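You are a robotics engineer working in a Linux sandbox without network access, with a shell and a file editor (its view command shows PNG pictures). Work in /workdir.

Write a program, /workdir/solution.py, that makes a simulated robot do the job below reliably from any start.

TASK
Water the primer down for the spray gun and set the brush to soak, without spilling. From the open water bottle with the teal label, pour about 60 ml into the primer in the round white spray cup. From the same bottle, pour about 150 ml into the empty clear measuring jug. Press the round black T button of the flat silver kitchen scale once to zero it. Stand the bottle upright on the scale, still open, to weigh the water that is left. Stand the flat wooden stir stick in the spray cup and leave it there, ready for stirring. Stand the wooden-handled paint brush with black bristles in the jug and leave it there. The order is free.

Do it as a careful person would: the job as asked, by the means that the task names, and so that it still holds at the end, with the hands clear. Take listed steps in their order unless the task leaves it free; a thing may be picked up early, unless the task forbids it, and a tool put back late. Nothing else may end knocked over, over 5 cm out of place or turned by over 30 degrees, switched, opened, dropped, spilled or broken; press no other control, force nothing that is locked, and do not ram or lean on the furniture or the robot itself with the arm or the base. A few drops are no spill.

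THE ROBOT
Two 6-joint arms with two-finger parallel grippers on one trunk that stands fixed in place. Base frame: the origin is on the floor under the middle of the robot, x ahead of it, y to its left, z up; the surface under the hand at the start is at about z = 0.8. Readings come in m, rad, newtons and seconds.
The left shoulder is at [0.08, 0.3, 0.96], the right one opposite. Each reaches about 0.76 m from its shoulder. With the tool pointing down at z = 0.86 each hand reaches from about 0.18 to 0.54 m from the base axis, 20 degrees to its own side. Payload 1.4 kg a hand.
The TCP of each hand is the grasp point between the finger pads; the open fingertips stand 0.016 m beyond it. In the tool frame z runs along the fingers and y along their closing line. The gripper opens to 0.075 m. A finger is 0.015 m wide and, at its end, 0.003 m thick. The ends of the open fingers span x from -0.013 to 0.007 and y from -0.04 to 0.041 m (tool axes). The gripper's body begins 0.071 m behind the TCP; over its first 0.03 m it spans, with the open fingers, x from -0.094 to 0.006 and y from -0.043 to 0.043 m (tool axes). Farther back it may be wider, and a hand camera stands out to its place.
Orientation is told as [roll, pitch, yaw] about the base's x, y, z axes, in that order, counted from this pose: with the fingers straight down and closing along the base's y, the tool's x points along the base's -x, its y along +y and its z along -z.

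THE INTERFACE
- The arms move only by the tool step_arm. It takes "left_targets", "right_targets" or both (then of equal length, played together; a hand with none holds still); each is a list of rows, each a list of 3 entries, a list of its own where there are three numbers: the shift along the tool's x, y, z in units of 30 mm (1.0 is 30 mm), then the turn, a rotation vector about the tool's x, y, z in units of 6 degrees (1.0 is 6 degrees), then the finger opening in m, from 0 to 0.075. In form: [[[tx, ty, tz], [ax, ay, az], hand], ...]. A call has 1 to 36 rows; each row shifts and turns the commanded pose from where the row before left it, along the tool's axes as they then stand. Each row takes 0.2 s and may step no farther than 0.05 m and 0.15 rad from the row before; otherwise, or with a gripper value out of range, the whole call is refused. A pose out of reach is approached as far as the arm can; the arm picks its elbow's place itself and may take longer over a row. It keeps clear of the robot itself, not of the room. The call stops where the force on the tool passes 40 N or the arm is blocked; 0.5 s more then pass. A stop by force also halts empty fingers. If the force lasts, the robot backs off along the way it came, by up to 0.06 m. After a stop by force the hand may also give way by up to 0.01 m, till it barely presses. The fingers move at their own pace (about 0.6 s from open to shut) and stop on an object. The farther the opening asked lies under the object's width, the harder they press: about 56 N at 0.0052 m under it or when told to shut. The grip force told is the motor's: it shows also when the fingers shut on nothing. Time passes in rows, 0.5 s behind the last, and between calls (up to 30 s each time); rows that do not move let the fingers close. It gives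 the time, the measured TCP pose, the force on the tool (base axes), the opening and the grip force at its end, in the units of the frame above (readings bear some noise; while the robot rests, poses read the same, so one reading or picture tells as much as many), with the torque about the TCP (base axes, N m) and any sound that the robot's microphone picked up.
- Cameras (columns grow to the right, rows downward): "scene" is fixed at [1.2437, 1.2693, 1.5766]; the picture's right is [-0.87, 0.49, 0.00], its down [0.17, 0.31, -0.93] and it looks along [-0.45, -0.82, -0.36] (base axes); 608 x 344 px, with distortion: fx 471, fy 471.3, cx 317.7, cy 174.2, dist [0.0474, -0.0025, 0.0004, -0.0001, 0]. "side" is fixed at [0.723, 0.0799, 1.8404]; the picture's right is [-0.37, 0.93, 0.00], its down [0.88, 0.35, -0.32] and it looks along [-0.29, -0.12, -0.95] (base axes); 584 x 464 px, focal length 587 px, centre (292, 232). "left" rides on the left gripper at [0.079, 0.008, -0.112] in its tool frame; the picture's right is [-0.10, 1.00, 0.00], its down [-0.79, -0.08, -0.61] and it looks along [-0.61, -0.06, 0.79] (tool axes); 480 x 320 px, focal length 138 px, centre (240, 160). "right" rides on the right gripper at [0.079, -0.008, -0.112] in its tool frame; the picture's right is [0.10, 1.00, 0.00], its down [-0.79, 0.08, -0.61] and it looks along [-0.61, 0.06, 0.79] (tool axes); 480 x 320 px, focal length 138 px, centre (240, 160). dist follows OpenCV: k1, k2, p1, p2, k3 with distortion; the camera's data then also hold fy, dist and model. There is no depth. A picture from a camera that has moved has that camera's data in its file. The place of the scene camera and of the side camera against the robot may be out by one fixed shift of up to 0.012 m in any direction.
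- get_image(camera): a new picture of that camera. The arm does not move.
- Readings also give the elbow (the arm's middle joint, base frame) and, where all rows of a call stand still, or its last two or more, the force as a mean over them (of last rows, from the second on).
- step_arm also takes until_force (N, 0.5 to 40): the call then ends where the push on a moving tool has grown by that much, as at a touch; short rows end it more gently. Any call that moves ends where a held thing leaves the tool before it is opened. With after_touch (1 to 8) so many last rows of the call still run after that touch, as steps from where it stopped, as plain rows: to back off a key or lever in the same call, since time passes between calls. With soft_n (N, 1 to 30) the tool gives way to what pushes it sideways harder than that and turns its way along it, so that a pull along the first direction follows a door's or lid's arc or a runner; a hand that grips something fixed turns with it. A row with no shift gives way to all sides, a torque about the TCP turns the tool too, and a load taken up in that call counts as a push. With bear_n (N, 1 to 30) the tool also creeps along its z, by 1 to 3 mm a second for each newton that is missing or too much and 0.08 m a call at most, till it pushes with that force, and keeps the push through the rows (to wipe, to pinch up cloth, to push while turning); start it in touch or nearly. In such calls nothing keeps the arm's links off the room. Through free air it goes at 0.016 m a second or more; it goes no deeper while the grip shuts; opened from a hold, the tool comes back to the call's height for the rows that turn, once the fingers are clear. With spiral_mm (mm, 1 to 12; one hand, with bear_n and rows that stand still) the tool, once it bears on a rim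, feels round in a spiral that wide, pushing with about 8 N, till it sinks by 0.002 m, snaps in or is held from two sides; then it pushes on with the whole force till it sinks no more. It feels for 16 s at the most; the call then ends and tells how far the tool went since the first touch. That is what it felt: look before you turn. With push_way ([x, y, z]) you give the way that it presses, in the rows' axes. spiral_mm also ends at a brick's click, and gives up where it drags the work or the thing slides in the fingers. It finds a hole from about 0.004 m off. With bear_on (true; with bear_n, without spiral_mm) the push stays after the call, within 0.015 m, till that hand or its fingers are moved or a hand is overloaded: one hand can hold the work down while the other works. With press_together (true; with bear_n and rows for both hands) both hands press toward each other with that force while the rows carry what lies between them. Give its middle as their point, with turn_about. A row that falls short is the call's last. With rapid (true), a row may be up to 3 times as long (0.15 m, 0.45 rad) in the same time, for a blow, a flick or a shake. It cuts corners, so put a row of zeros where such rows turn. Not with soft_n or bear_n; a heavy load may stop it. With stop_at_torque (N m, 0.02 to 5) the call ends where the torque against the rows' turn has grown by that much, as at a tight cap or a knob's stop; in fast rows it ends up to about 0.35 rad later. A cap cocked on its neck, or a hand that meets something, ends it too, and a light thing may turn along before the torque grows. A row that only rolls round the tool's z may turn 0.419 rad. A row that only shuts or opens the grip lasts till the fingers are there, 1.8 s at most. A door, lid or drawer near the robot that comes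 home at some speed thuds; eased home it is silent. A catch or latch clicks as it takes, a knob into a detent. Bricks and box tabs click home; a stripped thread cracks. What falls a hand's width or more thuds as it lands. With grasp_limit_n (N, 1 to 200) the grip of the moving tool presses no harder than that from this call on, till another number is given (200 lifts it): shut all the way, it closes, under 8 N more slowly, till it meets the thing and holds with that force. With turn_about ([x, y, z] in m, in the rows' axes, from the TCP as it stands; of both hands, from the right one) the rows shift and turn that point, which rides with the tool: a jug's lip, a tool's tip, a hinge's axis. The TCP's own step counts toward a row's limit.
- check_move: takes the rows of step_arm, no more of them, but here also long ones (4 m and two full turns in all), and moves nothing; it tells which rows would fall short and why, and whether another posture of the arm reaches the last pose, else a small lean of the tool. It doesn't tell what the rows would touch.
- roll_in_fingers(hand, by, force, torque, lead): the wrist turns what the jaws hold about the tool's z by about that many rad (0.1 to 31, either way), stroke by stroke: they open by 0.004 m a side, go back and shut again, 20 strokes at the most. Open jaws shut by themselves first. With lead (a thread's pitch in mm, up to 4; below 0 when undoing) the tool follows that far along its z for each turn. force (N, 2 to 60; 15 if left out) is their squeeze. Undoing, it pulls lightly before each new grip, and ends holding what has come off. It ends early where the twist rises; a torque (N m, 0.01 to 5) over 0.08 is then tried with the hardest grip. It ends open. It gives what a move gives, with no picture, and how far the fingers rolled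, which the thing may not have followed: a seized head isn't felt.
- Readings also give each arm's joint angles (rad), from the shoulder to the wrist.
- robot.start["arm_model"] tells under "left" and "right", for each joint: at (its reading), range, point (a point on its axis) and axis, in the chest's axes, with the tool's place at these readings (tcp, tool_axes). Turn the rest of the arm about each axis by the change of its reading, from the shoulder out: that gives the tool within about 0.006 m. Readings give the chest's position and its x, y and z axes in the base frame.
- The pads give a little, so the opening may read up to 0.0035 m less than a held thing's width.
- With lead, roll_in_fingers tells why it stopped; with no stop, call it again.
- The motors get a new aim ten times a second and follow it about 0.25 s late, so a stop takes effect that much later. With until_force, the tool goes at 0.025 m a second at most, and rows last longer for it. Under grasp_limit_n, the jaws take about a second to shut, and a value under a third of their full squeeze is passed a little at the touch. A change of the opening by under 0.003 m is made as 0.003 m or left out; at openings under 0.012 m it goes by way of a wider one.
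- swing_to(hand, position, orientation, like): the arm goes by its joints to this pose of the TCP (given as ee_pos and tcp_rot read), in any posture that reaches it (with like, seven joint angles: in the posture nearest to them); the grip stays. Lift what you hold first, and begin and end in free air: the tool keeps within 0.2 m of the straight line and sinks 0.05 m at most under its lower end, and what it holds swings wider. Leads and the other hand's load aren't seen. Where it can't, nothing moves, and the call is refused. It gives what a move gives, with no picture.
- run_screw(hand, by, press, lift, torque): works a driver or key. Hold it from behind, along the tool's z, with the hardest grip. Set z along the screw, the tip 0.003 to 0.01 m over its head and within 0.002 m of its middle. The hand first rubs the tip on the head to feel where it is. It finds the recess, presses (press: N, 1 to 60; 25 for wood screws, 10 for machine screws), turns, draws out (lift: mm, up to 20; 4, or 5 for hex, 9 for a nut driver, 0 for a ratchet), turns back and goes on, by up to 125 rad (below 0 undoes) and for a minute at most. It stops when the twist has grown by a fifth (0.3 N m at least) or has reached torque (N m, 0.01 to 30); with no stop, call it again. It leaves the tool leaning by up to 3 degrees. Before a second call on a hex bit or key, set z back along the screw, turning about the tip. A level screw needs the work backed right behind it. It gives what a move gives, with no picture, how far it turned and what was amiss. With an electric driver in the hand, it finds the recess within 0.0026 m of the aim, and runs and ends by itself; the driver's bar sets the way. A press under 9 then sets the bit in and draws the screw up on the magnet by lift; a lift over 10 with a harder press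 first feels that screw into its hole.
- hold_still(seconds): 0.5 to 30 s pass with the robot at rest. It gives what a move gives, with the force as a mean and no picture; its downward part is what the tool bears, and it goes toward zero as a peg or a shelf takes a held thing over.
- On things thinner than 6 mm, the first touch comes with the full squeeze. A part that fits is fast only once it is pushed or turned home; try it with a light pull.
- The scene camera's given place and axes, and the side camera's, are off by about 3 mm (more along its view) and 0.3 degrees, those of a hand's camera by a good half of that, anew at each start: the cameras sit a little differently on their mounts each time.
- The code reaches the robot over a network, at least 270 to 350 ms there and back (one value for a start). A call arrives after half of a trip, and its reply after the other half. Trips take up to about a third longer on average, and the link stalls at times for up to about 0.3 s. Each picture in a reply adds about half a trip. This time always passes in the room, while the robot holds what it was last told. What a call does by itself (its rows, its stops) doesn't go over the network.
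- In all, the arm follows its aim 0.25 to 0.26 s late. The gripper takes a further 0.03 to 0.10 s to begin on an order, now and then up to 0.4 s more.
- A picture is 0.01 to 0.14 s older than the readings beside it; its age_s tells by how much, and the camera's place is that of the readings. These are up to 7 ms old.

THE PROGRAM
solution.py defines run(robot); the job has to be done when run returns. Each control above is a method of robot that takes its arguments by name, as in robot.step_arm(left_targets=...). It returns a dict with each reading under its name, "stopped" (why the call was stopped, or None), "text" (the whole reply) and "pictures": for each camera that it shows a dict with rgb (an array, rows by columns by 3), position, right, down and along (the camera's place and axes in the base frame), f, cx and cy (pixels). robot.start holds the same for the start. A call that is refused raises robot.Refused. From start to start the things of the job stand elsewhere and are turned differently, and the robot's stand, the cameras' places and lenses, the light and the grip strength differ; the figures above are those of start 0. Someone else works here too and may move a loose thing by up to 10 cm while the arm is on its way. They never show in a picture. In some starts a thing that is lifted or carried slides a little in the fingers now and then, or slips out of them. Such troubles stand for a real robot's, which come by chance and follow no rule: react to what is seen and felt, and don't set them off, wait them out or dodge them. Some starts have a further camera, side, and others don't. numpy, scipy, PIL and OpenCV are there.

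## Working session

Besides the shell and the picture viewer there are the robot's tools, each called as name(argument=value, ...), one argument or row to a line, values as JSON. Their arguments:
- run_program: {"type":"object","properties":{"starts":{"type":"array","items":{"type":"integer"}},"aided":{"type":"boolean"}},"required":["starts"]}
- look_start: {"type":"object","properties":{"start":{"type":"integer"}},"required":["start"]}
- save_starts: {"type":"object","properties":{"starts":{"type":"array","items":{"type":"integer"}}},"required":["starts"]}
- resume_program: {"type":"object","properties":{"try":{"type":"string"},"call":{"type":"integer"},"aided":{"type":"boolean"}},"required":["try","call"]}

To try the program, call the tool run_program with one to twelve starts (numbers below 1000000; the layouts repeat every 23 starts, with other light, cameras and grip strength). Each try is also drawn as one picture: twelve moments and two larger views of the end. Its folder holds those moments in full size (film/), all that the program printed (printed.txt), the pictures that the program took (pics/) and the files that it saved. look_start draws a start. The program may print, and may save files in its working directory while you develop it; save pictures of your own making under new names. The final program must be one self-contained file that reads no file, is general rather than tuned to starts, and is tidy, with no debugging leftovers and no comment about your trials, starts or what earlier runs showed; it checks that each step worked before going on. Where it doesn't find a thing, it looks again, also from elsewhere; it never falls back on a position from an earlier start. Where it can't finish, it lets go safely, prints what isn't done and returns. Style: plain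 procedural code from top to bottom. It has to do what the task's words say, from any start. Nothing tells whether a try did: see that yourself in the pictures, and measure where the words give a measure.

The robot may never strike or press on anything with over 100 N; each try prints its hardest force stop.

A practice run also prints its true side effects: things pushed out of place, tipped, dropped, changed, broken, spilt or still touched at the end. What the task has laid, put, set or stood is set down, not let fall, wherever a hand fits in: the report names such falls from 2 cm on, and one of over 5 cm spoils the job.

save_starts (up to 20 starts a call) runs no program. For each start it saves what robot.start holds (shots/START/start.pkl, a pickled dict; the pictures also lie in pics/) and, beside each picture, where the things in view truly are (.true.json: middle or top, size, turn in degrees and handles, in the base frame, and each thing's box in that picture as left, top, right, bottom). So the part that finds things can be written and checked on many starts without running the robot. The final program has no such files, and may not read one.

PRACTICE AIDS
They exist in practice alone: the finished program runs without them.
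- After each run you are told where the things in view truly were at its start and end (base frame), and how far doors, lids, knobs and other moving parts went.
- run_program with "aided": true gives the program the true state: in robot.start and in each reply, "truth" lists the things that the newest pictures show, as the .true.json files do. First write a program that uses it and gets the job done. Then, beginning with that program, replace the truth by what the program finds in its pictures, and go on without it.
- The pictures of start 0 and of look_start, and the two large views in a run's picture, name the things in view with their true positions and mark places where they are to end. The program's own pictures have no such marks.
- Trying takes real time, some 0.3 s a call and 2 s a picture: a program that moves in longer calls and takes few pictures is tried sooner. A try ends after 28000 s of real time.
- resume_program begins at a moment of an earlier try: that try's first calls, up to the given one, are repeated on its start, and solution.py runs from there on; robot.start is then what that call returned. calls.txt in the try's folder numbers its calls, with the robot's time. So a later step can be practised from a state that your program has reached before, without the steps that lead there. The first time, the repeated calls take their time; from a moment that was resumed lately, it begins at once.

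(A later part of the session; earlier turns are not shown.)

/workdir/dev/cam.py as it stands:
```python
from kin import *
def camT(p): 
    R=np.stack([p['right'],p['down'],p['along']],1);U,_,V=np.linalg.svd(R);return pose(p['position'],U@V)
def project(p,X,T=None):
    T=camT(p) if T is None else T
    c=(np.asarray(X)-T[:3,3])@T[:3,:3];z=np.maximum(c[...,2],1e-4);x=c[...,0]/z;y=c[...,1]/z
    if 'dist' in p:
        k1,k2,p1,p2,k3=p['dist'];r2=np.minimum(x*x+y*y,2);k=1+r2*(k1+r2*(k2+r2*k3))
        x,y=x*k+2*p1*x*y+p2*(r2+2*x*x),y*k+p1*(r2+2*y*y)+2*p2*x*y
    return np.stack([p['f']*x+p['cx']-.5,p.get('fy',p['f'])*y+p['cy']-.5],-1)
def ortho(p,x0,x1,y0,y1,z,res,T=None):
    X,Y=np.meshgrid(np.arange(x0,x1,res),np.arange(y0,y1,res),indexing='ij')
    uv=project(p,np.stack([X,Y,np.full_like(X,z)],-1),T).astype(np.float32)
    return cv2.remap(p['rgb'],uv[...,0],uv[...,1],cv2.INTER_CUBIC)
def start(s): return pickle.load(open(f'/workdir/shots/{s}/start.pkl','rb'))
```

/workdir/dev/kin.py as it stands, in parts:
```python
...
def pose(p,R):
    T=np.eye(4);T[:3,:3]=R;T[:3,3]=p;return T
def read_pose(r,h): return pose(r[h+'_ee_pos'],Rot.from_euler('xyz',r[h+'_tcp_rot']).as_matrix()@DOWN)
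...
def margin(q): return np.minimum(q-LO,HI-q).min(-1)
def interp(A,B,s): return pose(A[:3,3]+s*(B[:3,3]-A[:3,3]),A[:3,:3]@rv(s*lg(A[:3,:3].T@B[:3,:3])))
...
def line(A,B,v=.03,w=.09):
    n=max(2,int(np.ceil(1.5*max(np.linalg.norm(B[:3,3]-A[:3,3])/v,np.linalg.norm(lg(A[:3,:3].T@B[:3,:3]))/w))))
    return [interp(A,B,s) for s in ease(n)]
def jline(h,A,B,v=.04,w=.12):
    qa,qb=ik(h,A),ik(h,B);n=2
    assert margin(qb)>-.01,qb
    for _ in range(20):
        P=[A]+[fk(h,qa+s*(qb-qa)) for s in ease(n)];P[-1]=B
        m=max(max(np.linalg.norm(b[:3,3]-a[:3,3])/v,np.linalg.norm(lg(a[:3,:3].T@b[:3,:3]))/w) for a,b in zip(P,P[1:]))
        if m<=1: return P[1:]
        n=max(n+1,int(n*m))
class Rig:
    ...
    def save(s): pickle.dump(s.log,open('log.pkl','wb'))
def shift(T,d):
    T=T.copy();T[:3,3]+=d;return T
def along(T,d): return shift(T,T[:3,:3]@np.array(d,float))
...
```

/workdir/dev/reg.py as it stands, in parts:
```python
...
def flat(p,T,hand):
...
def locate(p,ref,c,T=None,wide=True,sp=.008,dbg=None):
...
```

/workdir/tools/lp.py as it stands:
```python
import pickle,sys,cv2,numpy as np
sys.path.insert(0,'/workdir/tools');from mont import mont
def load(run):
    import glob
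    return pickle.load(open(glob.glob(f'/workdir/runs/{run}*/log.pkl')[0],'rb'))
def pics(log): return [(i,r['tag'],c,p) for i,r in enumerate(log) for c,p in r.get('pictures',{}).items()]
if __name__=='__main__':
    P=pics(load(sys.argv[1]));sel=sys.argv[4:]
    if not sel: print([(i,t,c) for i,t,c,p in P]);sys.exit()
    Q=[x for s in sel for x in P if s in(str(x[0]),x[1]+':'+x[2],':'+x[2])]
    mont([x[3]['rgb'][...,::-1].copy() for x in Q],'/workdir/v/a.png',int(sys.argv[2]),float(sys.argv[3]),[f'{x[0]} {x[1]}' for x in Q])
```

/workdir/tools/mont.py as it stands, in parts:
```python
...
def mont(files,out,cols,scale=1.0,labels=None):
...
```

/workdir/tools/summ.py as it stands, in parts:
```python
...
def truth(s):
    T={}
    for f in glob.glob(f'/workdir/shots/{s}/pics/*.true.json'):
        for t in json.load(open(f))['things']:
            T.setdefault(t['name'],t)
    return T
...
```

```bash
cd /workdir; cat > tools/t4.py <<'E'
import sys;sys.path[:0]=['/workdir/dev','/workdir/tools']
from reg import *;from mont import mont;from summ import truth
import os
def face(p,c,w=.1,z0=-.03,z1=.23,res=.0005,T=None):
    T=camT(p) if T is None else T
    d=np.array(c[:2])-T[:2,3];d/=np.linalg.norm(d);u=np.array([d[1],-d[0],0])
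    U,Z=np.meshgrid(np.arange(-w,w,res),np.arange(z1,z0,-res));X=np.array([c[0],c[1],.8])+U[...,None]*u+Z[...,None]*np.array([0,0,1])
    return cv2.remap(p['rgb'],project(p,X,T).astype(np.float32),None,cv2.INTER_CUBIC)[...,::-1].copy()
if __name__=='__main__':
  out=[];lab=[]
  for n,w in(('water bottle',.08),('spray cup',.08),('measuring jug',.08)):
    L=[]
    for s in os.listdir('shots'):
        p=start(s)['pictures']['scene'];c=np.array(truth(s)[n]['centre']);d=c-p['position'];uv=project(p,[c[0],c[1],.79])
        if uv[1]<335: L.append((np.linalg.norm(d)/p['f']*(1+2*abs(d[2])/np.linalg.norm(d)),s,p,c))
    for _,s,p,c in sorted(L,key=lambda x:x[0])[:5]: out.append(face(p,c,w,res=.00055));lab.append(s)
  mont(out,'v/a.png',5,1,lab)
E
python3 tools/t4.py
```

```text
(no output)
```

View /workdir/v/a.png

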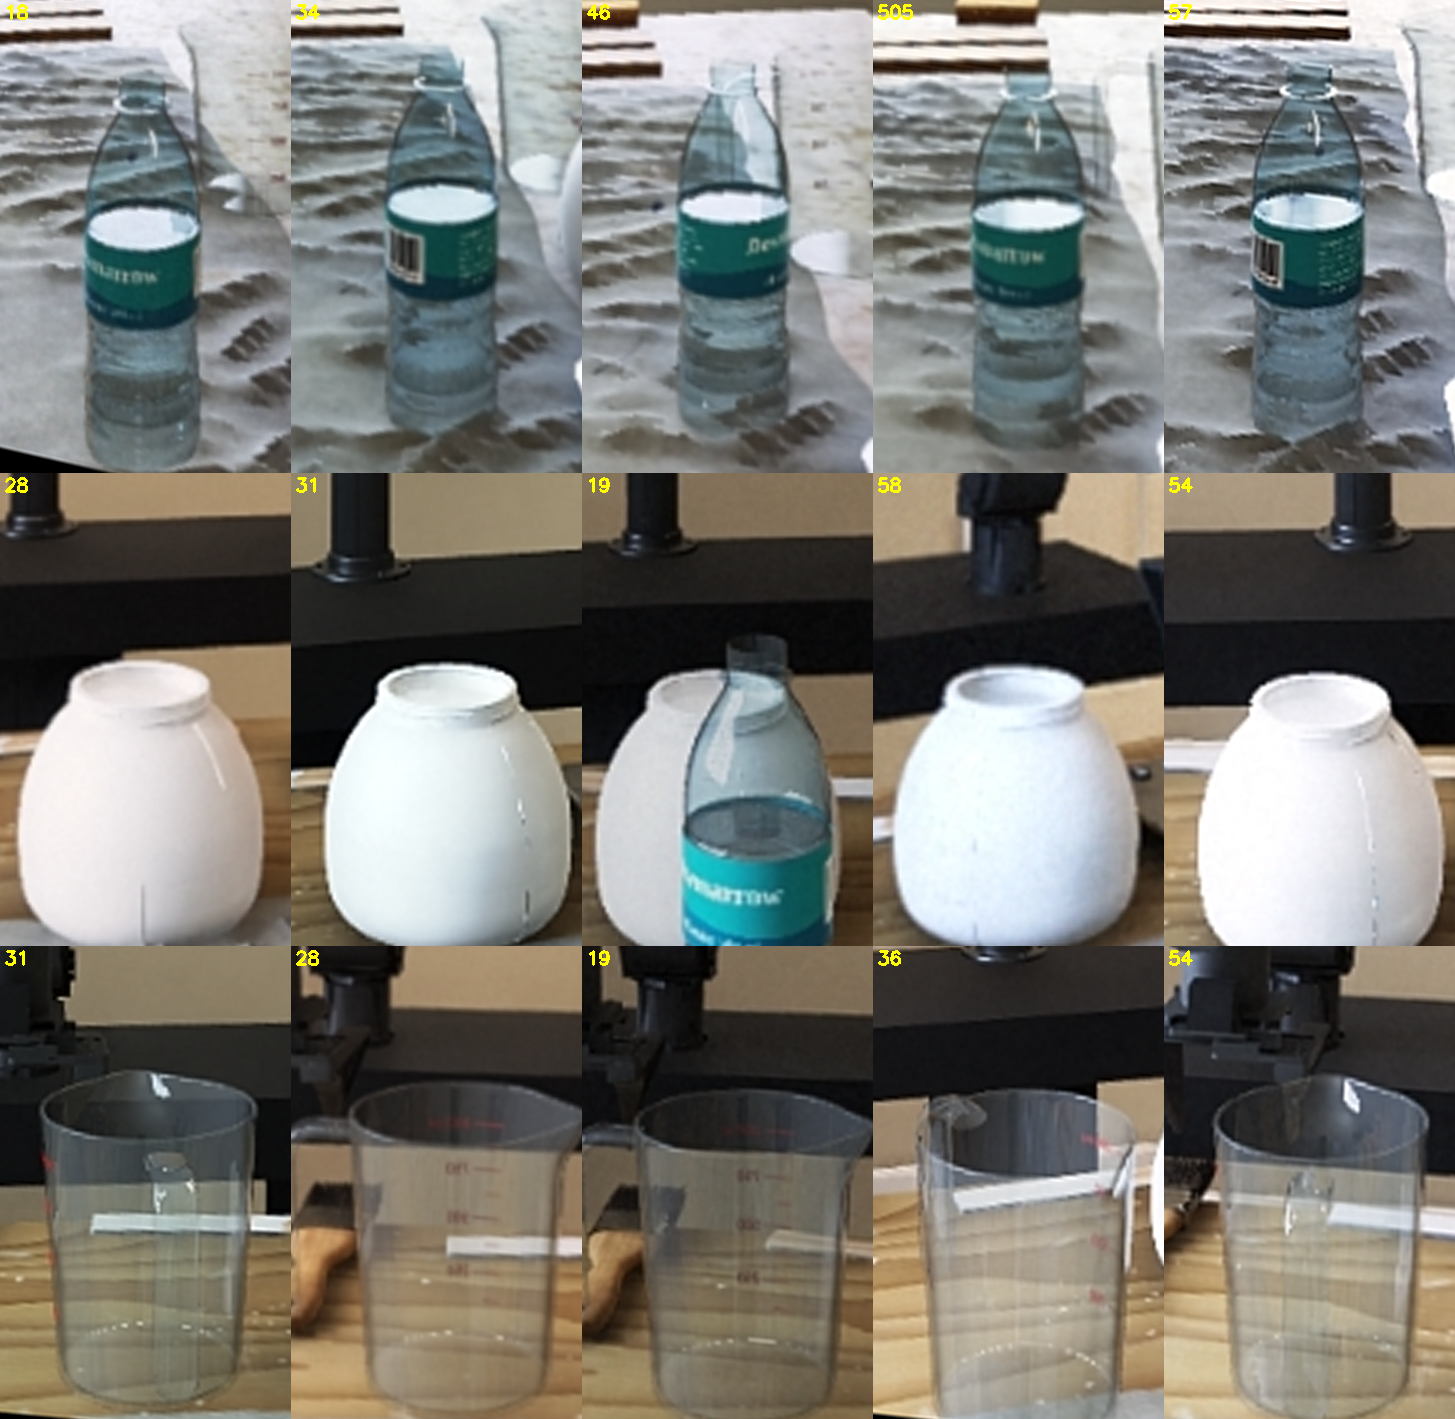

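```bash
cd /workdir; cat > dev/ctl.py <<'E'
from reg import *
KP=np.array([80,78,85,10,10,10.]);FR=np.array([4,13,10,12,6,5])*1e-3
def jac(h,q,pt):
    f=lambda q:(fk(h,q)@np.r_[pt,1])[:3];p=f(q);return np.array([(f(q+1e-4*e)-p)/1e-4 for e in np.eye(6)]).T
class Ctl(Rig):
    def __init__(s,robot):
        super().__init__(robot);s.q={h:ik(h,s.cmd[h]) for h in BASE};s.fs={h:np.zeros(6) for h in BASE};s.load={h:0. for h in BASE};s.com={h:np.zeros(3) for h in BASE};s.E={h:np.eye(4) for h in BASE};s.bias={h:np.zeros(6) for h in BASE}
        s.out=open('out.txt','w')
    def say(s,*a): print(*a,file=s.out,flush=True)
    def note(s,r,tag):
        if 'left_ee_pos' in r: s.last=r
        for t in r.get('truth',[]): s.truth[t['name']]=t
        d=dict(r);d['tag']=tag;d['cmd']=dict(s.cmd);d['read']={k:v for k,v in s.last.items() if k not in('pictures','truth')}
        for k in('q','fs','load','com','bias'): d[k]=dict(getattr(s,k,{}))
        s.log.append(d)
        extra=[l for l in r['text'].split('\n') if not l.startswith(('t:','left_','right_','chest','left joints allow','right joints allow','taken'))]
        if extra and hasattr(s,'out'): s.say('   !',extra)
        return r
    def want(s,h): return fk(h,s.q[h])@s.E[h]
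    def true(s,h): return s.now(h)@s.E[h]
    def qof(s,h,T): return ik(h,T@np.linalg.inv(s.E[h]))
    def run(s,h,Q,grip=None,load=None,**kw):
        P=[];l0=s.load[h];A=s.cmd[h]
        for i,q in enumerate(Q):
            assert margin(q)>-.02,q
            if load is not None: s.load[h]=l0+(load-l0)*(i+1)/len(Q)
            s.fs[h]=np.clip(s.fs[h]+np.clip((q-s.q[h])/.003,-.7,.7),-1,1);s.q[h]=q
            c=q+s.fs[h]*FR+jac(h,q,s.com[h])[2]*s.load[h]/KP+s.bias[h];B=fk(h,np.clip(c,LO+.003,HI-.003))
            n=int(max(np.linalg.norm(B[:3,3]-A[:3,3])/.048,np.linalg.norm(lg(A[:3,:3].T@B[:3,:3]))/.145))+1
            P+=[interp(A,B,(k+1)/n) for k in range(n)];A=B
        return s.go(h,P,grip,**kw)
    def path(s,h,P,**kw): return s.run(h,[s.qof(h,T) for T in P],**kw)
    def lin(s,h,B,v=.025,w=.08,**kw): return s.path(h,line(s.want(h),B,v,w),**kw)
    def jnt(s,h,B,v=.03,w=.1,**kw): return s.run(h,[ik(h,T) for T in jline(h,fk(h,s.q[h]),B@np.linalg.inv(s.E[h]),v,w)],**kw)
    def hand(s,h,g,**kw): return s.go(h,[s.cmd[h]],grip=g,**kw)
    def bear(s,h,load,n=6): return s.run(h,[s.q[h]]*n,load=load)
    def sync(s,h):
        T=s.cmd[h];s.note(s.r.swing_to(hand=h,position=T[:3,3].tolist(),orientation=rpy(T[:3,:3]).tolist(),like=s.last[h+'_joint angles']),'sync')
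    def err(s,h,tag=''):
        N=s.true(h);C=s.want(h)
        s.say(tag,'t',s.last['t'],'mm',((N[:3,3]-C[:3,3])*1e3).round(1),'deg',np.degrees(lg(N[:3,:3]@C[:3,:3].T)).round(1),'dq',((ik(h,s.now(h))-s.q[h])*1e3).round().astype(int),'fs',s.fs[h].round(1),'op',s.last[h+'_opening'],s.last[h+'_gripper_force'])
    def calib(s):
        st=s.r.start;p=st['pictures']['side'];ref=flat(p,camT(p),False)
        for h in BASE:
            p=st['pictures'][h];N=read_pose(st,h);T,q,sd=locate(p,ref,N[:3,3]);D=T@np.linalg.inv(camT(p));s.E[h]=pose([0,0,0],N[:3,:3].T@D[:3,:3]@N[:3,:3])
E
cat > solution.py <<'E'
import sys,os; sys.path.insert(0,'/workdir/dev')
from ctl import *
def run(robot):
    g=Ctl(robot)
    try: main(g)
    finally: g.save()
def tb(g,tag):
    t=g.truth['water bottle'];g.say('      bottle',tag,t['centre'],t['tilt'],t.get('foot_top_z'),{k:v for k,v in t.items() if k not in('name','size','centre','tilt','foot_top_z')})
def main(g):
    g.calib()
    T=g.truth;b=np.array(T['water bottle']['centre']);pan=np.array(T['kitchen scale pan']['top']);cup=np.array(T['spray cup']['centre']);jug=np.array(T['measuring jug']['centre'])
    L,R='left','right'
    yaw=np.arctan2(b[1]-.3,b[0]-.06)-.25;pit=np.radians(15)
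    H=along(pose([0,0,.095],aim(0,pit)),[0,0,.008]);g.com[L]=(np.linalg.inv(H)@[0,0,.065,1])[:3]
    G=pose([b[0],b[1],.8],Rz(yaw))@H
    for h in(L,R): g.lin(h,shift(g.want(h),[0,0,.08]));g.err(h,'up');g.sync(h);g.err(h,'sync')
    g.jnt(L,shift(along(G,[0,0,-.07]),[0,0,.12]));g.err(L)
    g.lin(L,along(G,[0,0,-.06]));g.err(L);g.pics('pre',L)
    def take(G,W):
        g.lin(L,G,v=.015);g.err(L,'at');g.pics('at',L)
        g.hand(L,0,grasp_limit_n=12);g.err(L,'shut');g.pics('shut',L);tb(g,'shut')
        g.bear(L,W);g.err(L,'bear')
        g.lin(L,shift(G,[0,0,.07]),v=.015);g.err(L,'lift');g.pics('lift',L);tb(g,'lift')
    take(G,3.4)
    S=pose(pan,Rz(-.15))@H
    def weigh(tag):
        g.jnt(L,shift(S,[0,0,.05]));g.err(L,'over');g.pics('over',L);tb(g,'over')
        g.lin(L,shift(S,[0,0,-.002]),v=.01);g.err(L,'down');g.bear(L,0);g.err(L,'unload');g.pics('down',L);tb(g,'down')
        g.hand(L,.075);g.err(L,'open');g.pics('open',L,'side');tb(g,'open')
        g.lin(L,along(S,[0,0,-.07]))
        g.jnt(L,pose(pan+[-.11,0,.07],aim(0,1.1)));g.pics(tag,L)
    def regrasp(W):
        b=np.array(g.truth['water bottle']['centre']);S2=pose([b[0],b[1],pan[2]],Rz(-.15))@H
        g.jnt(L,along(S2,[0,0,-.07]));take(S2,W)
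    weigh('w0');regrasp(3.4)
    def pour(c,rim,ths,back,Wend):
        hd=np.arctan2(c[1]-.3,c[0]-.06);c=c+Rz(hd)@np.array([0,back,0])
        def P(t):
            Rb=Rz(hd)@Rx(np.radians(t));zl=rim+np.interp(t,[0,30,50,70,90],[.15,.11,.06,.03,.02]);d=Rz(hd)@np.array([0,.06*max(0,1-t/50),0])
            return pose(np.array([c[0],c[1],zl])+d-Rb@np.array([0,-.011,.199]),Rb)@H
        g.jnt(L,P(0));th0=0
        for th in ths:
            g.path(L,[P(t) for t in np.linspace(th0,th,int((th-th0)/(3 if th<55 else 1))+1)[1:]]);th0=th
            g.err(L,'tilt %d'%th);g.pics('t%d'%th,L,R,'scene');tb(g,th)
        g.note(g.r.hold_still(seconds=3),'hold');g.pics('end',L,R,'scene','side');tb(g,'end')
        g.path(L,[P(t) for t in np.linspace(th0,0,20)[1:]],load=Wend);g.err(L,'back')
    g.jnt(R,pose([cup[0]-.13,cup[1]-.1,.98],aim(.5,.9)));g.pics('obs',R)
    pour(cup,.919,[50,58,62,66,70,74],.012,2.9)
    weigh('w1');regrasp(2.9)
    g.jnt(R,pose([jug[0]-.16,jug[1]-.12,.98],aim(.5,.9)))
    pour(jug,.946,[50,70,74,78,82],.02,1.8)
    weigh('w2')
E
```

```text
(no output)
```

run_program(
  starts=[11],
  aided=true,
)

```text
start 11: the program ran to its end; ended at 187 s after 124 calls; force stops 0; side effects: none; picture: runs/009_start11/film.png
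truly, at the start (base frame, m): kitchen scale tare button middle [0.454, 0.225, 0.819], slid to -0.0 (shut 0.0, open 0.002); water bottle middle [0.727, 0.216, 0.9], turned -3.0 degrees; spray cup middle [0.557, 0.075, 0.859], turned 57.0 degrees; measuring jug middle [0.565, -0.114, 0.873], turned 179.0 degrees; kitchen scale pan top [0.558, 0.28, 0.818], turned -90.0 degrees; stir stick middle [0.386, 0.119, 0.802], turned -85.0 degrees; paint brush middle [0.419, -0.215, 0.808], turned -180.0 degrees; water bottle cap middle [0.41, 0.32, 0.805], turned -90.0 degrees; kitchen scale middle [0.54, 0.28, 0.809], turned -90.0 degrees
truly, at the end (base frame, m): kitchen scale tare button middle [0.454, 0.225, 0.819], slid to -0.0 (shut 0.0, open 0.002); water bottle middle [0.576, 0.282, 0.917], turned 8.0 degrees; spray cup middle [0.561, 0.082, 0.859], turned 60.0 degrees; measuring jug middle [0.564, -0.12, 0.872], turned 177.0 degrees; kitchen scale pan top [0.558, 0.28, 0.818], turned -90.0 degrees; stir stick middle [0.386, 0.119, 0.802], turned -85.0 degrees; paint brush middle [0.419, -0.215, 0.808], turned -180.0 degrees; water bottle cap middle [0.41, 0.32, 0.805], turned -90.0 degrees; kitchen scale middle [0.54, 0.28, 0.809], turned -90.0 degrees
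truly, parts that move: kitchen scale tare button slides from 0 (shut) to 2 (open) mm: -0 at the start, -0 to -0 on the way, -0 at the end
```

```bash
cd /workdir; cut -c1-170 runs/009_start11/out.txt | sed 's/  */ /g'; python3 tools/lp.py 009 3 1 w0:left w1:left w2:left t62:left t62:right t62:scene t74:left t74:right t74:scene
```

```text
up t 3.0 mm [-1.1 -0.1 0. ] deg [0. 0.4 0. ] dq [ 0 2 -2 7 0 0] fs [ 0. -0.9 -1. 1. -0. -0. ] op 0.075 0.1
sync t 4.1 mm [-1.1 -0.2 0.4] deg [0. 0.3 0. ] dq [-1 0 -1 6 0 -1] fs [ 0. -0.9 -1. 1. -0. -0. ] op 0.075 0.0
up t 6.0 mm [-2.5 -1. 1.8] deg [ 0. 0.3 -0.1] dq [-3 -4 0 10 0 -1] fs [ 0. -1. -1. 1. 0. 0.] op 0.075 0.0
sync t 7.1 mm [-2. -0.3 1.9] deg [0. 0.2 0. ] dq [-1 -4 -1 9 0 -1] fs [ 0. -1. -1. 1. 0. 0.] op 0.075 0.1
 t 12.1 mm [-1.3 0.4 -3.4] deg [0.1 0.5 0.1] dq [ 0 -1 7 3 2 1] fs [-1. 1. 1. -1. -1. 1.] op 0.075 0.1
 t 14.6 mm [-0.7 0.7 -0.6] deg [0.2 0.1 0.1] dq [ 0 -2 3 1 2 3] fs [-1. 1. 1. -1. 1. 0.3] op 0.075 0.1
at t 17.1 mm [-0.8 1.6 -1.5] deg [-0.1 -0. -0.1] dq [ 4 0 8 -8 -6 0] fs [-1. 1. -1. 1. 1. -1.] op 0.075 0.2
shut t 20.3 mm [-1.3 0.2 -2.1] deg [-0.1 0.4 0. ] dq [ 1 -1 5 2 -1 -3] fs [-1. 1. -1. 1. 1. -1.] op 0.0544 11.6
 bottle shut [0.728, 0.218, 0.9] 0 [0.8, 1.0] {'yaw': -3.0}
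bear t 22.8 mm [-0.4 0.9 0.6] deg [-0. 0.1 0.2] dq [ 1 -3 3 1 2 -1] fs [-1. 1. -1. 1. 1. -1.] op 0.0544 11.5
lift t 25.1 mm [-1. 0.6 -5.8] deg [-0.1 0.7 0.2] dq [ 0 4 6 1 2 -3] fs [-1. -1. -1. 1. 1. -1.] op 0.0544 11.4
 bottle lift [0.728, 0.218, 0.963] 1 [0.863, 1.063] {'yaw': -3.0}
over t 28.5 mm [-1.3 1.4 -2. ] deg [-0.1 0.2 -0.1] dq [ 5 0 6 -2 -7 1] fs [ 1. -1. 1. -1. 1. -1.] op 0.0544 11.2
 bottle over [0.558, 0.28, 0.967] 0 [0.868, 1.067] {'yaw': 9.0}
down t 31.6 mm [-0.8 2.7 -0.4] deg [ 0. -0.1 0.4] dq [ 4 -1 6 -6 3 0] fs [ 1. 1. 1. -1. 1. -1.] op 0.0544 11.1
unload t 33.7 mm [-1.6 3. -2.4] deg [-0.2 0.1 0.6] dq [ 4 2 10 -11 5 -4] fs [ 1. 1. 1. -1. 1. -1.] op 0.0544 11.6
 bottle down [0.559, 0.282, 0.918] 0 [0.818, 1.017] {'yaw': 10.0}
open t 36.3 mm [-1.2 2.2 -2. ] deg [-0.2 -0. 0.4] dq [ 3 3 9 -13 3 -4] fs [ 1. 1. 1. -1. 1. -1.] op 0.075 0.0
 bottle open [0.559, 0.282, 0.917] 0 [0.818, 1.017] {'yaw': 10.0}
at t 49.3 mm [-2.2 1.4 -6. ] deg [0.1 0.8 0. ] dq [ 3 7 6 3 -2 3] fs [-1. 1. -1. 1. 1. -1.] op 0.075 0.0
shut t 51.8 mm [-1.8 -0.1 -5.5] deg [-0.1 0.7 0.2] dq [-2 8 6 -3 5 -4] fs [-1. 1. -1. 1. 1. -1.] op 0.0561 7.3
 bottle shut [0.559, 0.283, 0.918] 0 [0.818, 1.017] {'yaw': 10.0}
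bear t 54.4 mm [-0.3 0.3 -3.9] deg [-0.2 0.5 0.2] dq [ 0 8 -1 2 3 -4] fs [-1. 1. -1. 1. 1. -1.] op 0.0548 9.7
lift t 56.8 mm [-0.5 0.2 -2. ] deg [-0.1 0.5 0.3] dq [-2 1 0 7 7 -3] fs [-1. -1. -1. 1. 1. -1.] op 0.0548 9.9
 bottle lift [0.56, 0.283, 0.989] 0 [0.889, 1.088] {'yaw': 10.0}
tilt 50 t 68.0 mm [-1.4 1.1 1.2] deg [ 0.2 0.1 -0.1] dq [ 1 -9 7 4 -2 2] fs [-1. 1. 1. -1. 1. 1.] op 0.0549 10.4
 bottle 50 [0.596, 0.161, 0.926] 51 [0.832, 1.02] {'yaw': -13.0}
tilt 58 t 71.9 mm [0.6 0.2 8.9] deg [-0.7 -1.6 0.1] dq [ 1 -8 4 -26 0 -2] fs [-0.2 1. 1. -1. 1. 1. ] op 0.0548 10.0
 bottle 58 [0.601, 0.164, 0.933] 59 [0.847, 1.019] {'yaw': -15.0}
tilt 62 t 75.2 mm [ 0.7 -1.6 12.8] deg [-0.9 -2.2 -0.2] dq [ -2 -12 3 -33 -1 -2] fs [-0. 1. 1. -1. 1. 1.] op 0.0548 10.0
 bottle 62 [0.602, 0.166, 0.938] 63 [0.856, 1.019] {'yaw': -17.0}
tilt 66 t 78.4 mm [ 1.2 -0.9 17.9] deg [-1.5 -3.2 0.1] dq [ -1 -14 2 -49 2 -6] fs [ 0.2 1. 1. -1. 1. 1. ] op 0.0548 9.4
 bottle 66 [0.603, 0.168, 0.943] 67 [0.866, 1.02] {'yaw': -18.0}
tilt 70 t 81.5 mm [ 1.1 -0.4 22.2] deg [-2. -3.8 -0.1] dq [ 1 -21 3 -55 -2 -11] fs [ 0.2 1. 1. -1. 1. 1. ] op 0.0548 9.2
 bottle 70 [0.604, 0.169, 0.948] 71 [0.876, 1.02] {'yaw': -19.0}
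tilt 74 t 84.6 mm [ 0.8 -0.9 22.9] deg [-2.1 -3.8 -0.4] dq [ 2 -22 3 -54 -9 -12] fs [ 0.2 1. 1. -1. 1. 1. ] op 0.0548 10.0
 bottle 74 [0.604, 0.169, 0.953] 75 [0.887, 1.019] {'yaw': -21.0}
 bottle end [0.604, 0.169, 0.953] 75 [0.887, 1.019] {'yaw': -21.0}
back t 96.7 mm [-0.1 2.7 -5.6] deg [0.7 0.7 0.6] dq [ 0 6 1 8 12 6] fs [ 1. -1. -1. 1. -1. -1.] op 0.0548 10.1
over t 98.9 mm [-2.2 -0.2 -6.4] deg [0.2 1. 0.3] dq [-3 5 6 7 8 1] fs [ 1. -1. 1. -1. 1. -1.] op 0.0548 9.4
 bottle over [0.557, 0.278, 0.964] 1 [0.864, 1.065] {'yaw': 10.0}
down t 101.9 mm [-1.6 2.8 -2.4] deg [0.1 0.2 0.5] dq [ 4 1 8 -5 5 0] fs [ 1. 1. 1. -1. 1. -1.] op 0.0548 10.2
unload t 103.9 mm [-1.7 2.5 -3.1] deg [0. 0.2 0.6] dq [ 2 3 9 -9 8 -2] fs [ 1. 1. 1. -1. 1. -1.] op 0.0548 9.9
 bottle down [0.558, 0.281, 0.918] 0 [0.818, 1.017] {'yaw': 10.0}
open t 106.6 mm [-1.9 1.9 -3. ] deg [-0.1 0.1 0.5] dq [ 2 3 11 -12 6 -3] fs [ 1. 1. 1. -1. 1. -1.] op 0.0748 0.0
 bottle open [0.558, 0.282, 0.917] 0 [0.818, 1.017] {'yaw': 10.0}
at t 119.5 mm [-1.6 0.9 -6.4] deg [0.1 0.7 0.1] dq [ 1 11 5 -2 0 1] fs [-1. 1. -1. 1. 1. -1.] op 0.0748 0.0
shut t 122.4 mm [-0. 0.1 -5.2] deg [0. 0.6 0.2] dq [-1 12 -2 1 4 -1] fs [-1. 1. -1. 1. 1. -1.] op 0.0548 9.8
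 bottle shut [0.558, 0.283, 0.918] 0 [0.818, 1.017] {'yaw': 10.0}
bear t 125.0 mm [ 0.4 -0.3 -3.9] deg [0.1 0.5 0.2] dq [-3 10 -4 3 6 -1] fs [-1. 1. -1. 1. 1. -1.] op 0.0548 10.6
lift t 127.5 mm [-2.5 0.1 -6. ] deg [0.1 1. 0.4] dq [-3 2 8 8 10 -1] fs [-1. -1. -1. 1. 1. -1.] op 0.0548 10.5
 bottle lift [0.556, 0.283, 0.984] 1 [0.884, 1.084] {'yaw': 10.0}
tilt 50 t 139.7 mm [-0.2 -5.2 26.5] deg [-2.1 -3.1 0.3] dq [-10 -24 -7 -34 15 -1] fs [-1. 1. 1. -1. 1. 1.] op 0.0548 10.3
 bottle 50 [0.628, -0.043, 0.975] 51 [0.881, 1.07] {'yaw': -28.0}
tilt 70 t 146.0 mm [ 1.1 -1.7 30.9] deg [-3.6 -3.7 0.1] dq [ -2 -25 -6 -55 4 -15] fs [-0. 1. 1. -1. 1. 1.] op 0.0546 9.6
 bottle 70 [0.639, -0.029, 0.981] 71 [0.909, 1.053] {'yaw': -34.0}
tilt 74 t 149.2 mm [ 0.3 -3. 30.5] deg [-3.4 -3.7 -0.2] dq [ -3 -24 -7 -54 0 -13] fs [-0.1 1. 1. -1. 1. 1. ] op 0.0546 9.4
 bottle 74 [0.639, -0.029, 0.985] 75 [0.919, 1.051] {'yaw': -36.0}
tilt 78 t 152.3 mm [ 0.1 -2.8 30.8] deg [-3.3 -3.8 -0.2] dq [ -3 -22 -9 -54 -1 -9] fs [-0.2 1. 1. -1. 1. 1. ] op 0.0546 9.8
 bottle 78 [0.639, -0.029, 0.99] 79 [0.931, 1.05] {'yaw': -38.0}
tilt 82 t 155.4 mm [-0.8 -2.3 30.3] deg [-2.8 -3.8 -0.1] dq [ -4 -24 -7 -52 3 -3] fs [-0.3 1. 1. -1. 1. 1. ] op 0.0546 9.7
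 bottle 82 [0.639, -0.028, 0.994] 83 [0.942, 1.047] {'yaw': -39.0}
 bottle end [0.639, -0.028, 0.994] 83 [0.942, 1.047] {'yaw': -39.0}
back t 167.4 mm [ 0.9 6.9 -7.4] deg [1. 1. 0.3] dq [10 2 5 18 -3 8] fs [ 1. -1. -1. 1. -1. -1.] op 0.0548 9.8
over t 171.9 mm [ -3.3 1.7 -12.6] deg [0.1 2.1 0.4] dq [ 1 13 5 19 6 -1] fs [ 1. -1. 1. -1. 1. -1.] op 0.0546 9.5
 bottle over [0.553, 0.281, 0.956] 9 [0.852, 1.061] {'yaw': 9.0}
down t 174.8 mm [0.3 1.4 0.9] deg [-0. -0.2 0.2] dq [ 3 -1 0 -3 1 -1] fs [ 1. 1. 1. -1. 1. -1.] op 0.0546 9.8
unload t 176.9 mm [-0. 0.8 0.5] deg [-0.1 -0.3 0.3] dq [ 1 1 4 -11 3 -2] fs [ 1. 1. 1. -1. 1. -1.] op 0.0546 10.0
 bottle down [0.558, 0.28, 0.92] 7 [0.817, 1.023] {'yaw': 8.0}
open t 179.5 mm [ 0.1 -0.1 0.8] deg [-0.1 -0.5 0.1] dq [ -1 1 5 -14 3 -2] fs [ 1. 1. 1. -1. 1. -1.] op 0.0745 0.1
 bottle open [0.576, 0.282, 0.917] 0 [0.818, 1.017] {'yaw': 8.0}
```

View /workdir/v/a.png

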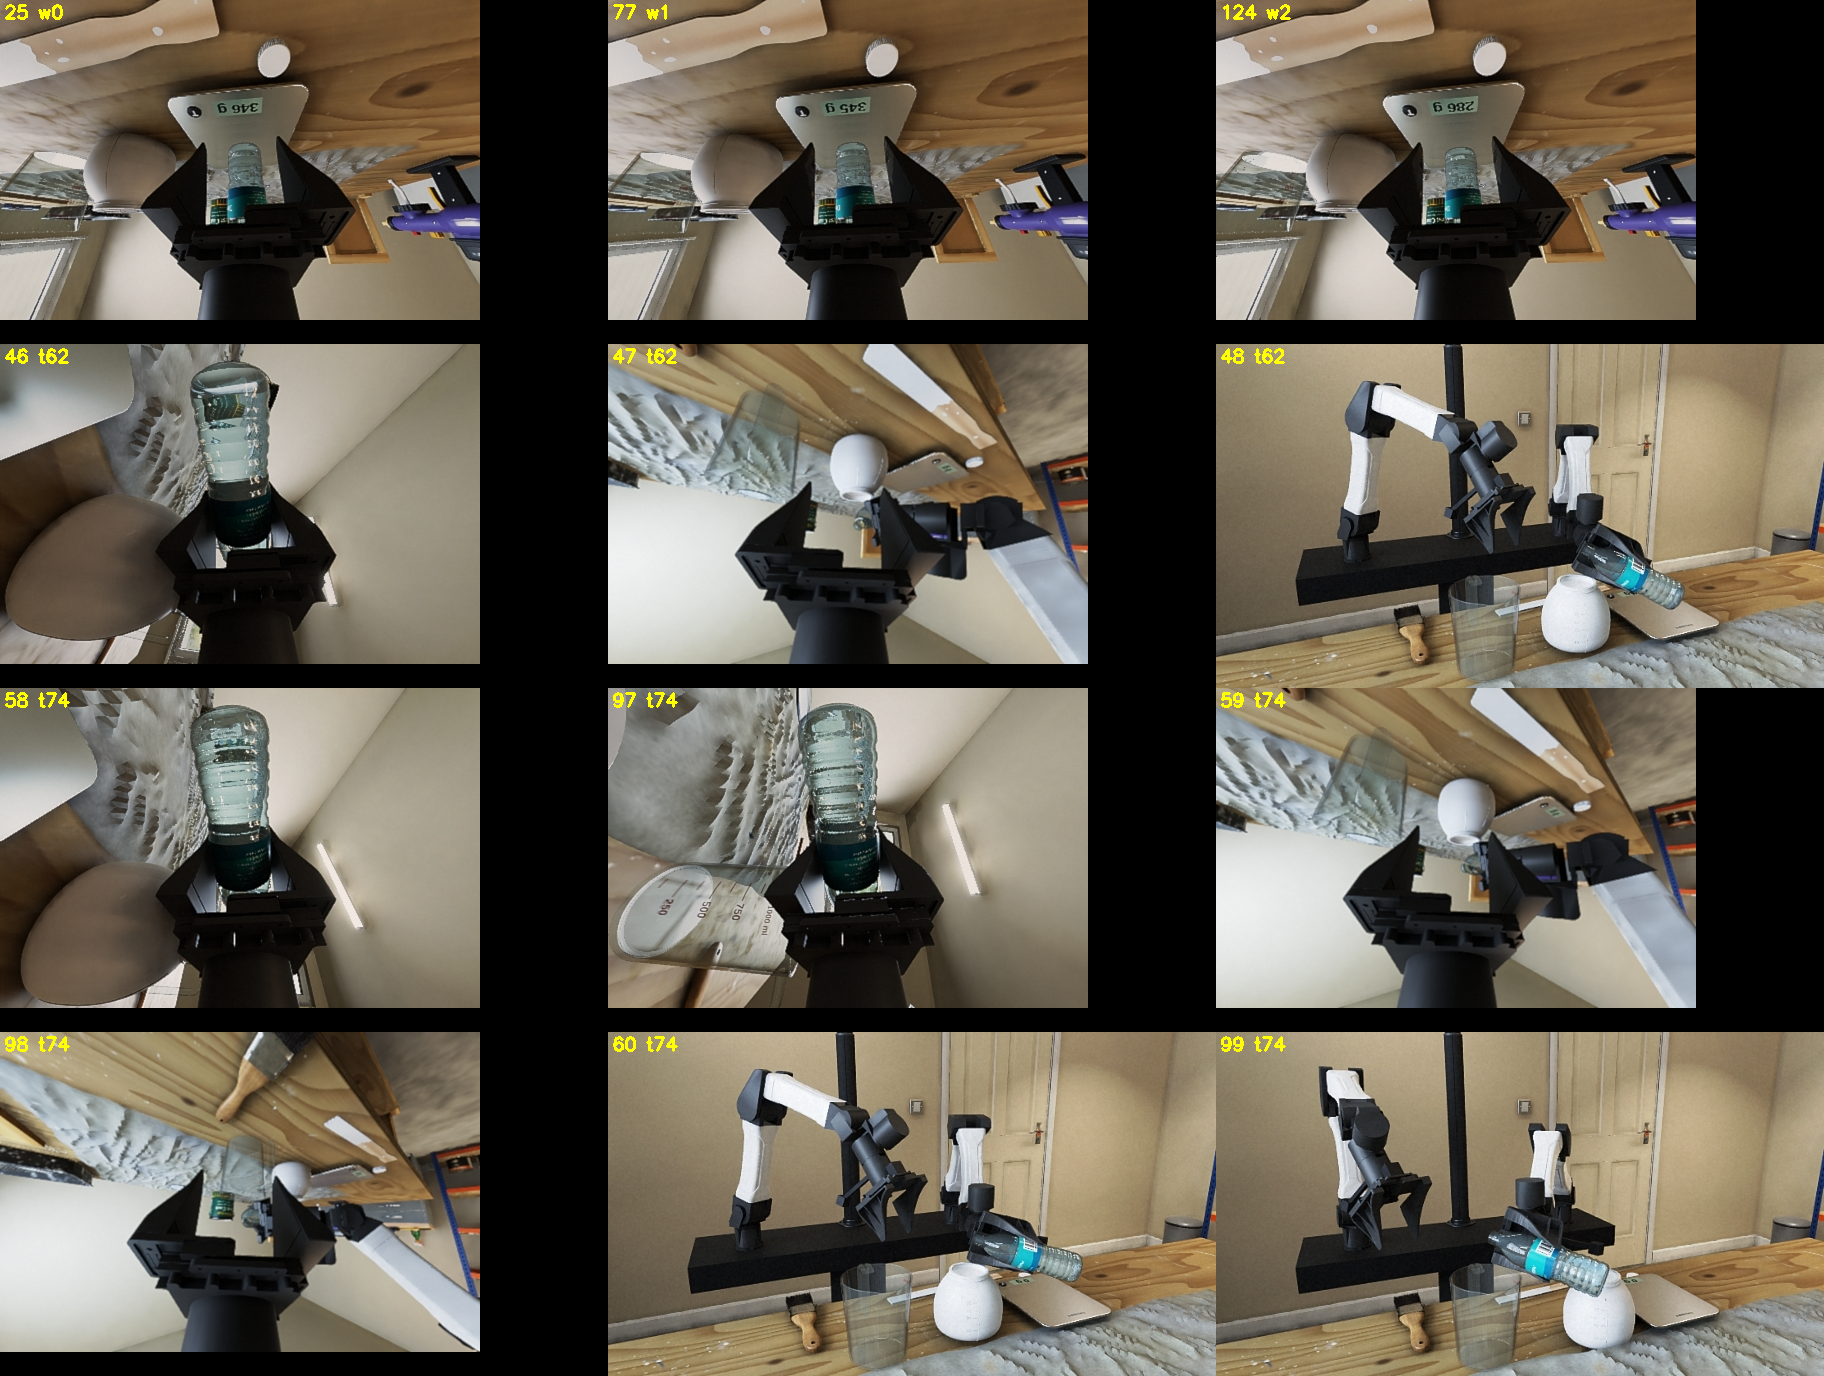

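```bash
cd /workdir; cat > tools/t5.py <<'E'
import sys;sys.path[:0]=['/workdir/dev','/workdir/tools']
from reg import *;from mont import mont;from lp import *
import os
def cut(p,T,ax,off=0):
    U,Z=np.meshgrid(np.arange(-.14,.12,.0007),np.arange(-.32,.04,.0007));X=np.zeros(U.shape+(3,));X[...,ax]=U;X[...,2]=Z;X[...,1-ax]=off
    im=cv2.remap(p['rgb'],project(p,X@T[:3,:3].T+T[:3,3]).astype(np.float32),None,cv2.INTER_CUBIC)[...,::-1]
    im=(255*(im/255.)**.55).astype(np.uint8).copy()
    for u in np.arange(-.1,.11,.05):
        for z in np.arange(-.3,.01,.05): cv2.drawMarker(im,(int((u+.14)/.0007),int((z+.32)/.0007)),(0,0,255) if abs(u)+abs(z)<1e-6 else (0,255,0),0,7,1)
    return im
out=[];C={0:[],1:[]}
for s in os.listdir('shots'):
    d=start(s);p=d['pictures']['scene']
    for h in BASE:
        T=read_pose(d,h);v=p['position']-(T[:3,3]+[0,0,.1]);n=np.linalg.norm(v)
        for ax in(0,1): C[ax].append((-abs(v[1-ax])/n+.1*n,s,h))
for ax in (0,1):
    for _,s,h in sorted(C[ax])[:2]:
        d=start(s);out.append(cut(d['pictures']['scene'],read_pose(d,h),ax,-.04*ax))
log=load('009');P=pics(log)
for i,tag,c,p in P:
    if (tag,c) in(('open','side'),) and len(out)<5: out.append(cut(p,read_pose(log[i]['read'],'left'),1,-.04))
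    if (tag,c) in(('end','side'),): out.append(cut(p,read_pose(log[i]['read'],'left'),0,0))
log=load('006') if 0 else None
mont(out,'v/a.png',4,1)
E
python3 tools/t5.py
```

```text
(no output)
```

View /workdir/v/a.png

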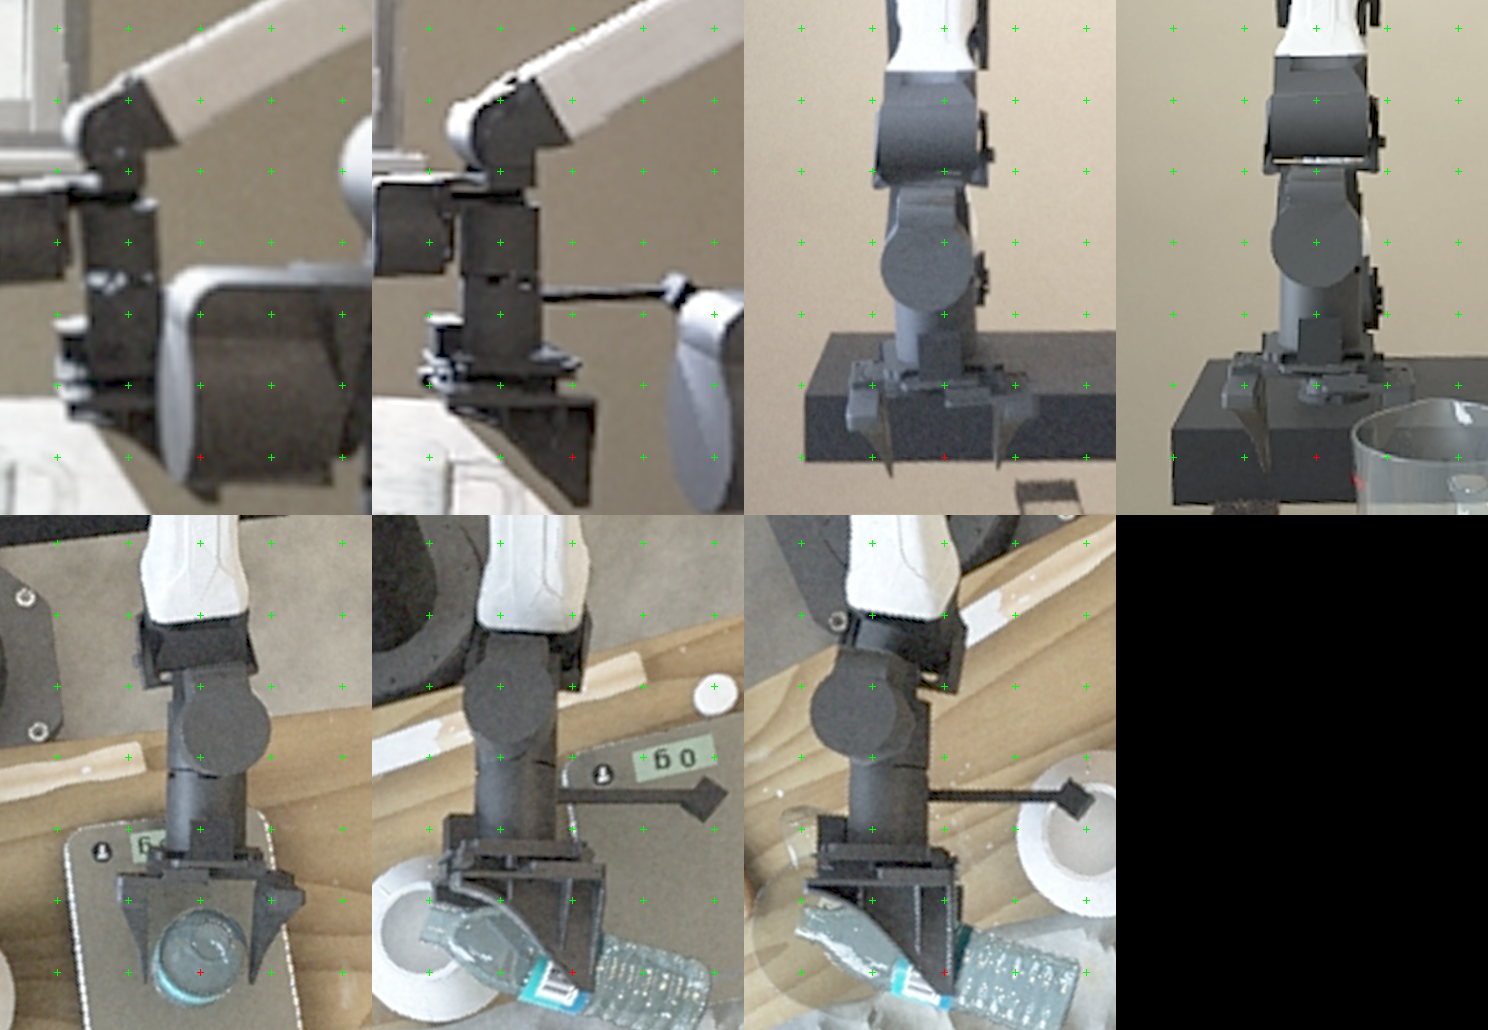

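```bash
cd /workdir; python3 - <<'E'
import sys;sys.path[:0]=['/workdir/dev','/workdir/tools']
from lp import *
P=pics(load('009'));o=[]
for i,t,c,p in P:
    if t in('t78','t82') and c=='scene': o.append(cv2.resize(p['rgb'][170:340,200:400,::-1],None,fx=2.2,fy=2.2,interpolation=cv2.INTER_CUBIC))
    if t in('t82',) and c=='left': o.append(cv2.resize(p['rgb'][150:320,0:200,::-1],None,fx=2.2,fy=2.2,interpolation=cv2.INTER_CUBIC))
mont(o,'v/a.png',3)
E
```

```text
(no output)
```

View /workdir/v/a.png

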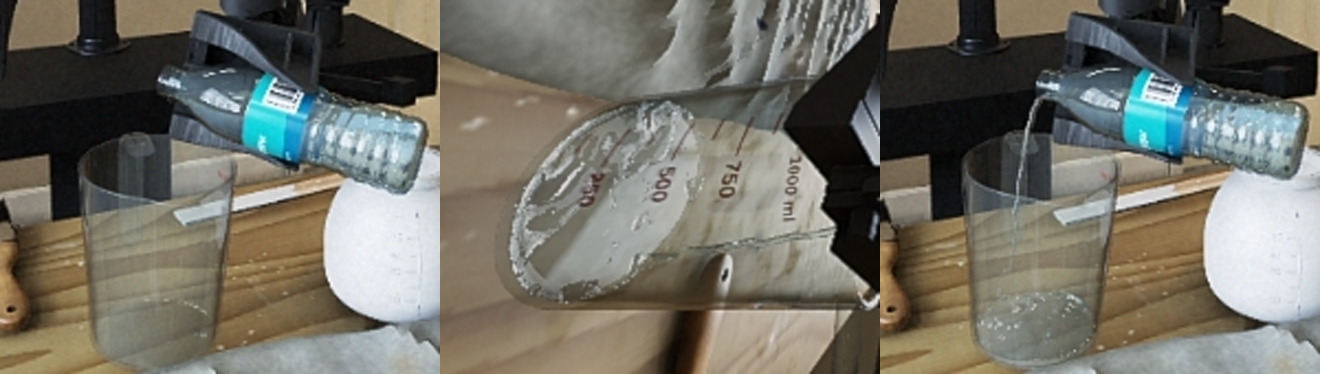

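```bash
cd /workdir; cat > tools/t6.py <<'E'
import sys;sys.path[:0]=['/workdir/dev','/workdir/tools']
from reg import *;from mont import mont;from lp import *;from summ import truth
from PIL import Image,ImageDraw,ImageFont
import PIL;print(PIL.__version__)
def loc(p,T,c,yaw,z,u0,u1,v0,v1,res,grid=.01):
    U,V=np.meshgrid(np.arange(u0,u1,res),np.arange(v1,v0,-res));X=np.stack([U,V,0*U],-1)@Rz(yaw).T+[c[0],c[1],z]
    im=cv2.remap(p['rgb'],project(p,X,T).astype(np.float32),None,cv2.INTER_CUBIC)[...,::-1].copy()
    for u in np.arange(-.2,.2,grid):
        x=int(round((u-u0)/res));cv2.line(im,(x,0),(x,12 if round(u/grid)%5==0 else 5),(0,0,255) if abs(u)<1e-6 else (0,255,0))
        y=int(round((v1-u)/res));cv2.line(im,(0,y),(12 if round(u/grid)%5==0 else 5,y),(0,0,255) if abs(u)<1e-6 else (0,255,0))
    return im
if __name__=='__main__':
    log=load('009');p=log[0]['pictures']['side'];ref=flat(p,camT(p),False);o=[]
    p=log[25]['pictures']['left'];T,q,_=locate(p,ref,read_pose(log[25]['read'],'left')[:3,3])
    a=loc(p,T,[.54,.28],-np.pi/2,.818,-.1,.1,-.125,-.04,.00028)
    im=Image.new('RGB',(700,a.shape[0]),(150,200,170));ImageDraw.Draw(im).text((20,50),'346 g 0125789',font=ImageFont.load_default(80),fill=0)
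    o.append(np.hstack([a,np.array(im)]))
    d=start(5);p=d['pictures']['side'];ref=flat(p,camT(p),False);p=d['pictures']['right'];T,q,_=locate(p,ref,np.array(d['right_ee_pos']));t=truth(5)['paint brush']
    o.append(loc(p,T,t['centre'],np.radians(t['yaw']),.811,-.175,.175,-.04,.04,.00025))
    for s,c in((4,'side'),(10,'left')):
        d=start(s);p=d['pictures']['side'];ref=flat(p,camT(p),False);p=d['pictures'][c];T=camT(p) if c=='side' else locate(p,ref,np.array(d[c+'_ee_pos']))[0];t=truth(s)['stir stick']
        o.append(loc(p,T,t['centre'],np.radians(t['yaw']),.803,-.175,.175,-.03,.03,.00025))
    cv2.imwrite('v/a.png',np.vstack([i[:,:1400] for i in o]))
E
python3 tools/t6.py
```

```text
12.3.0
```

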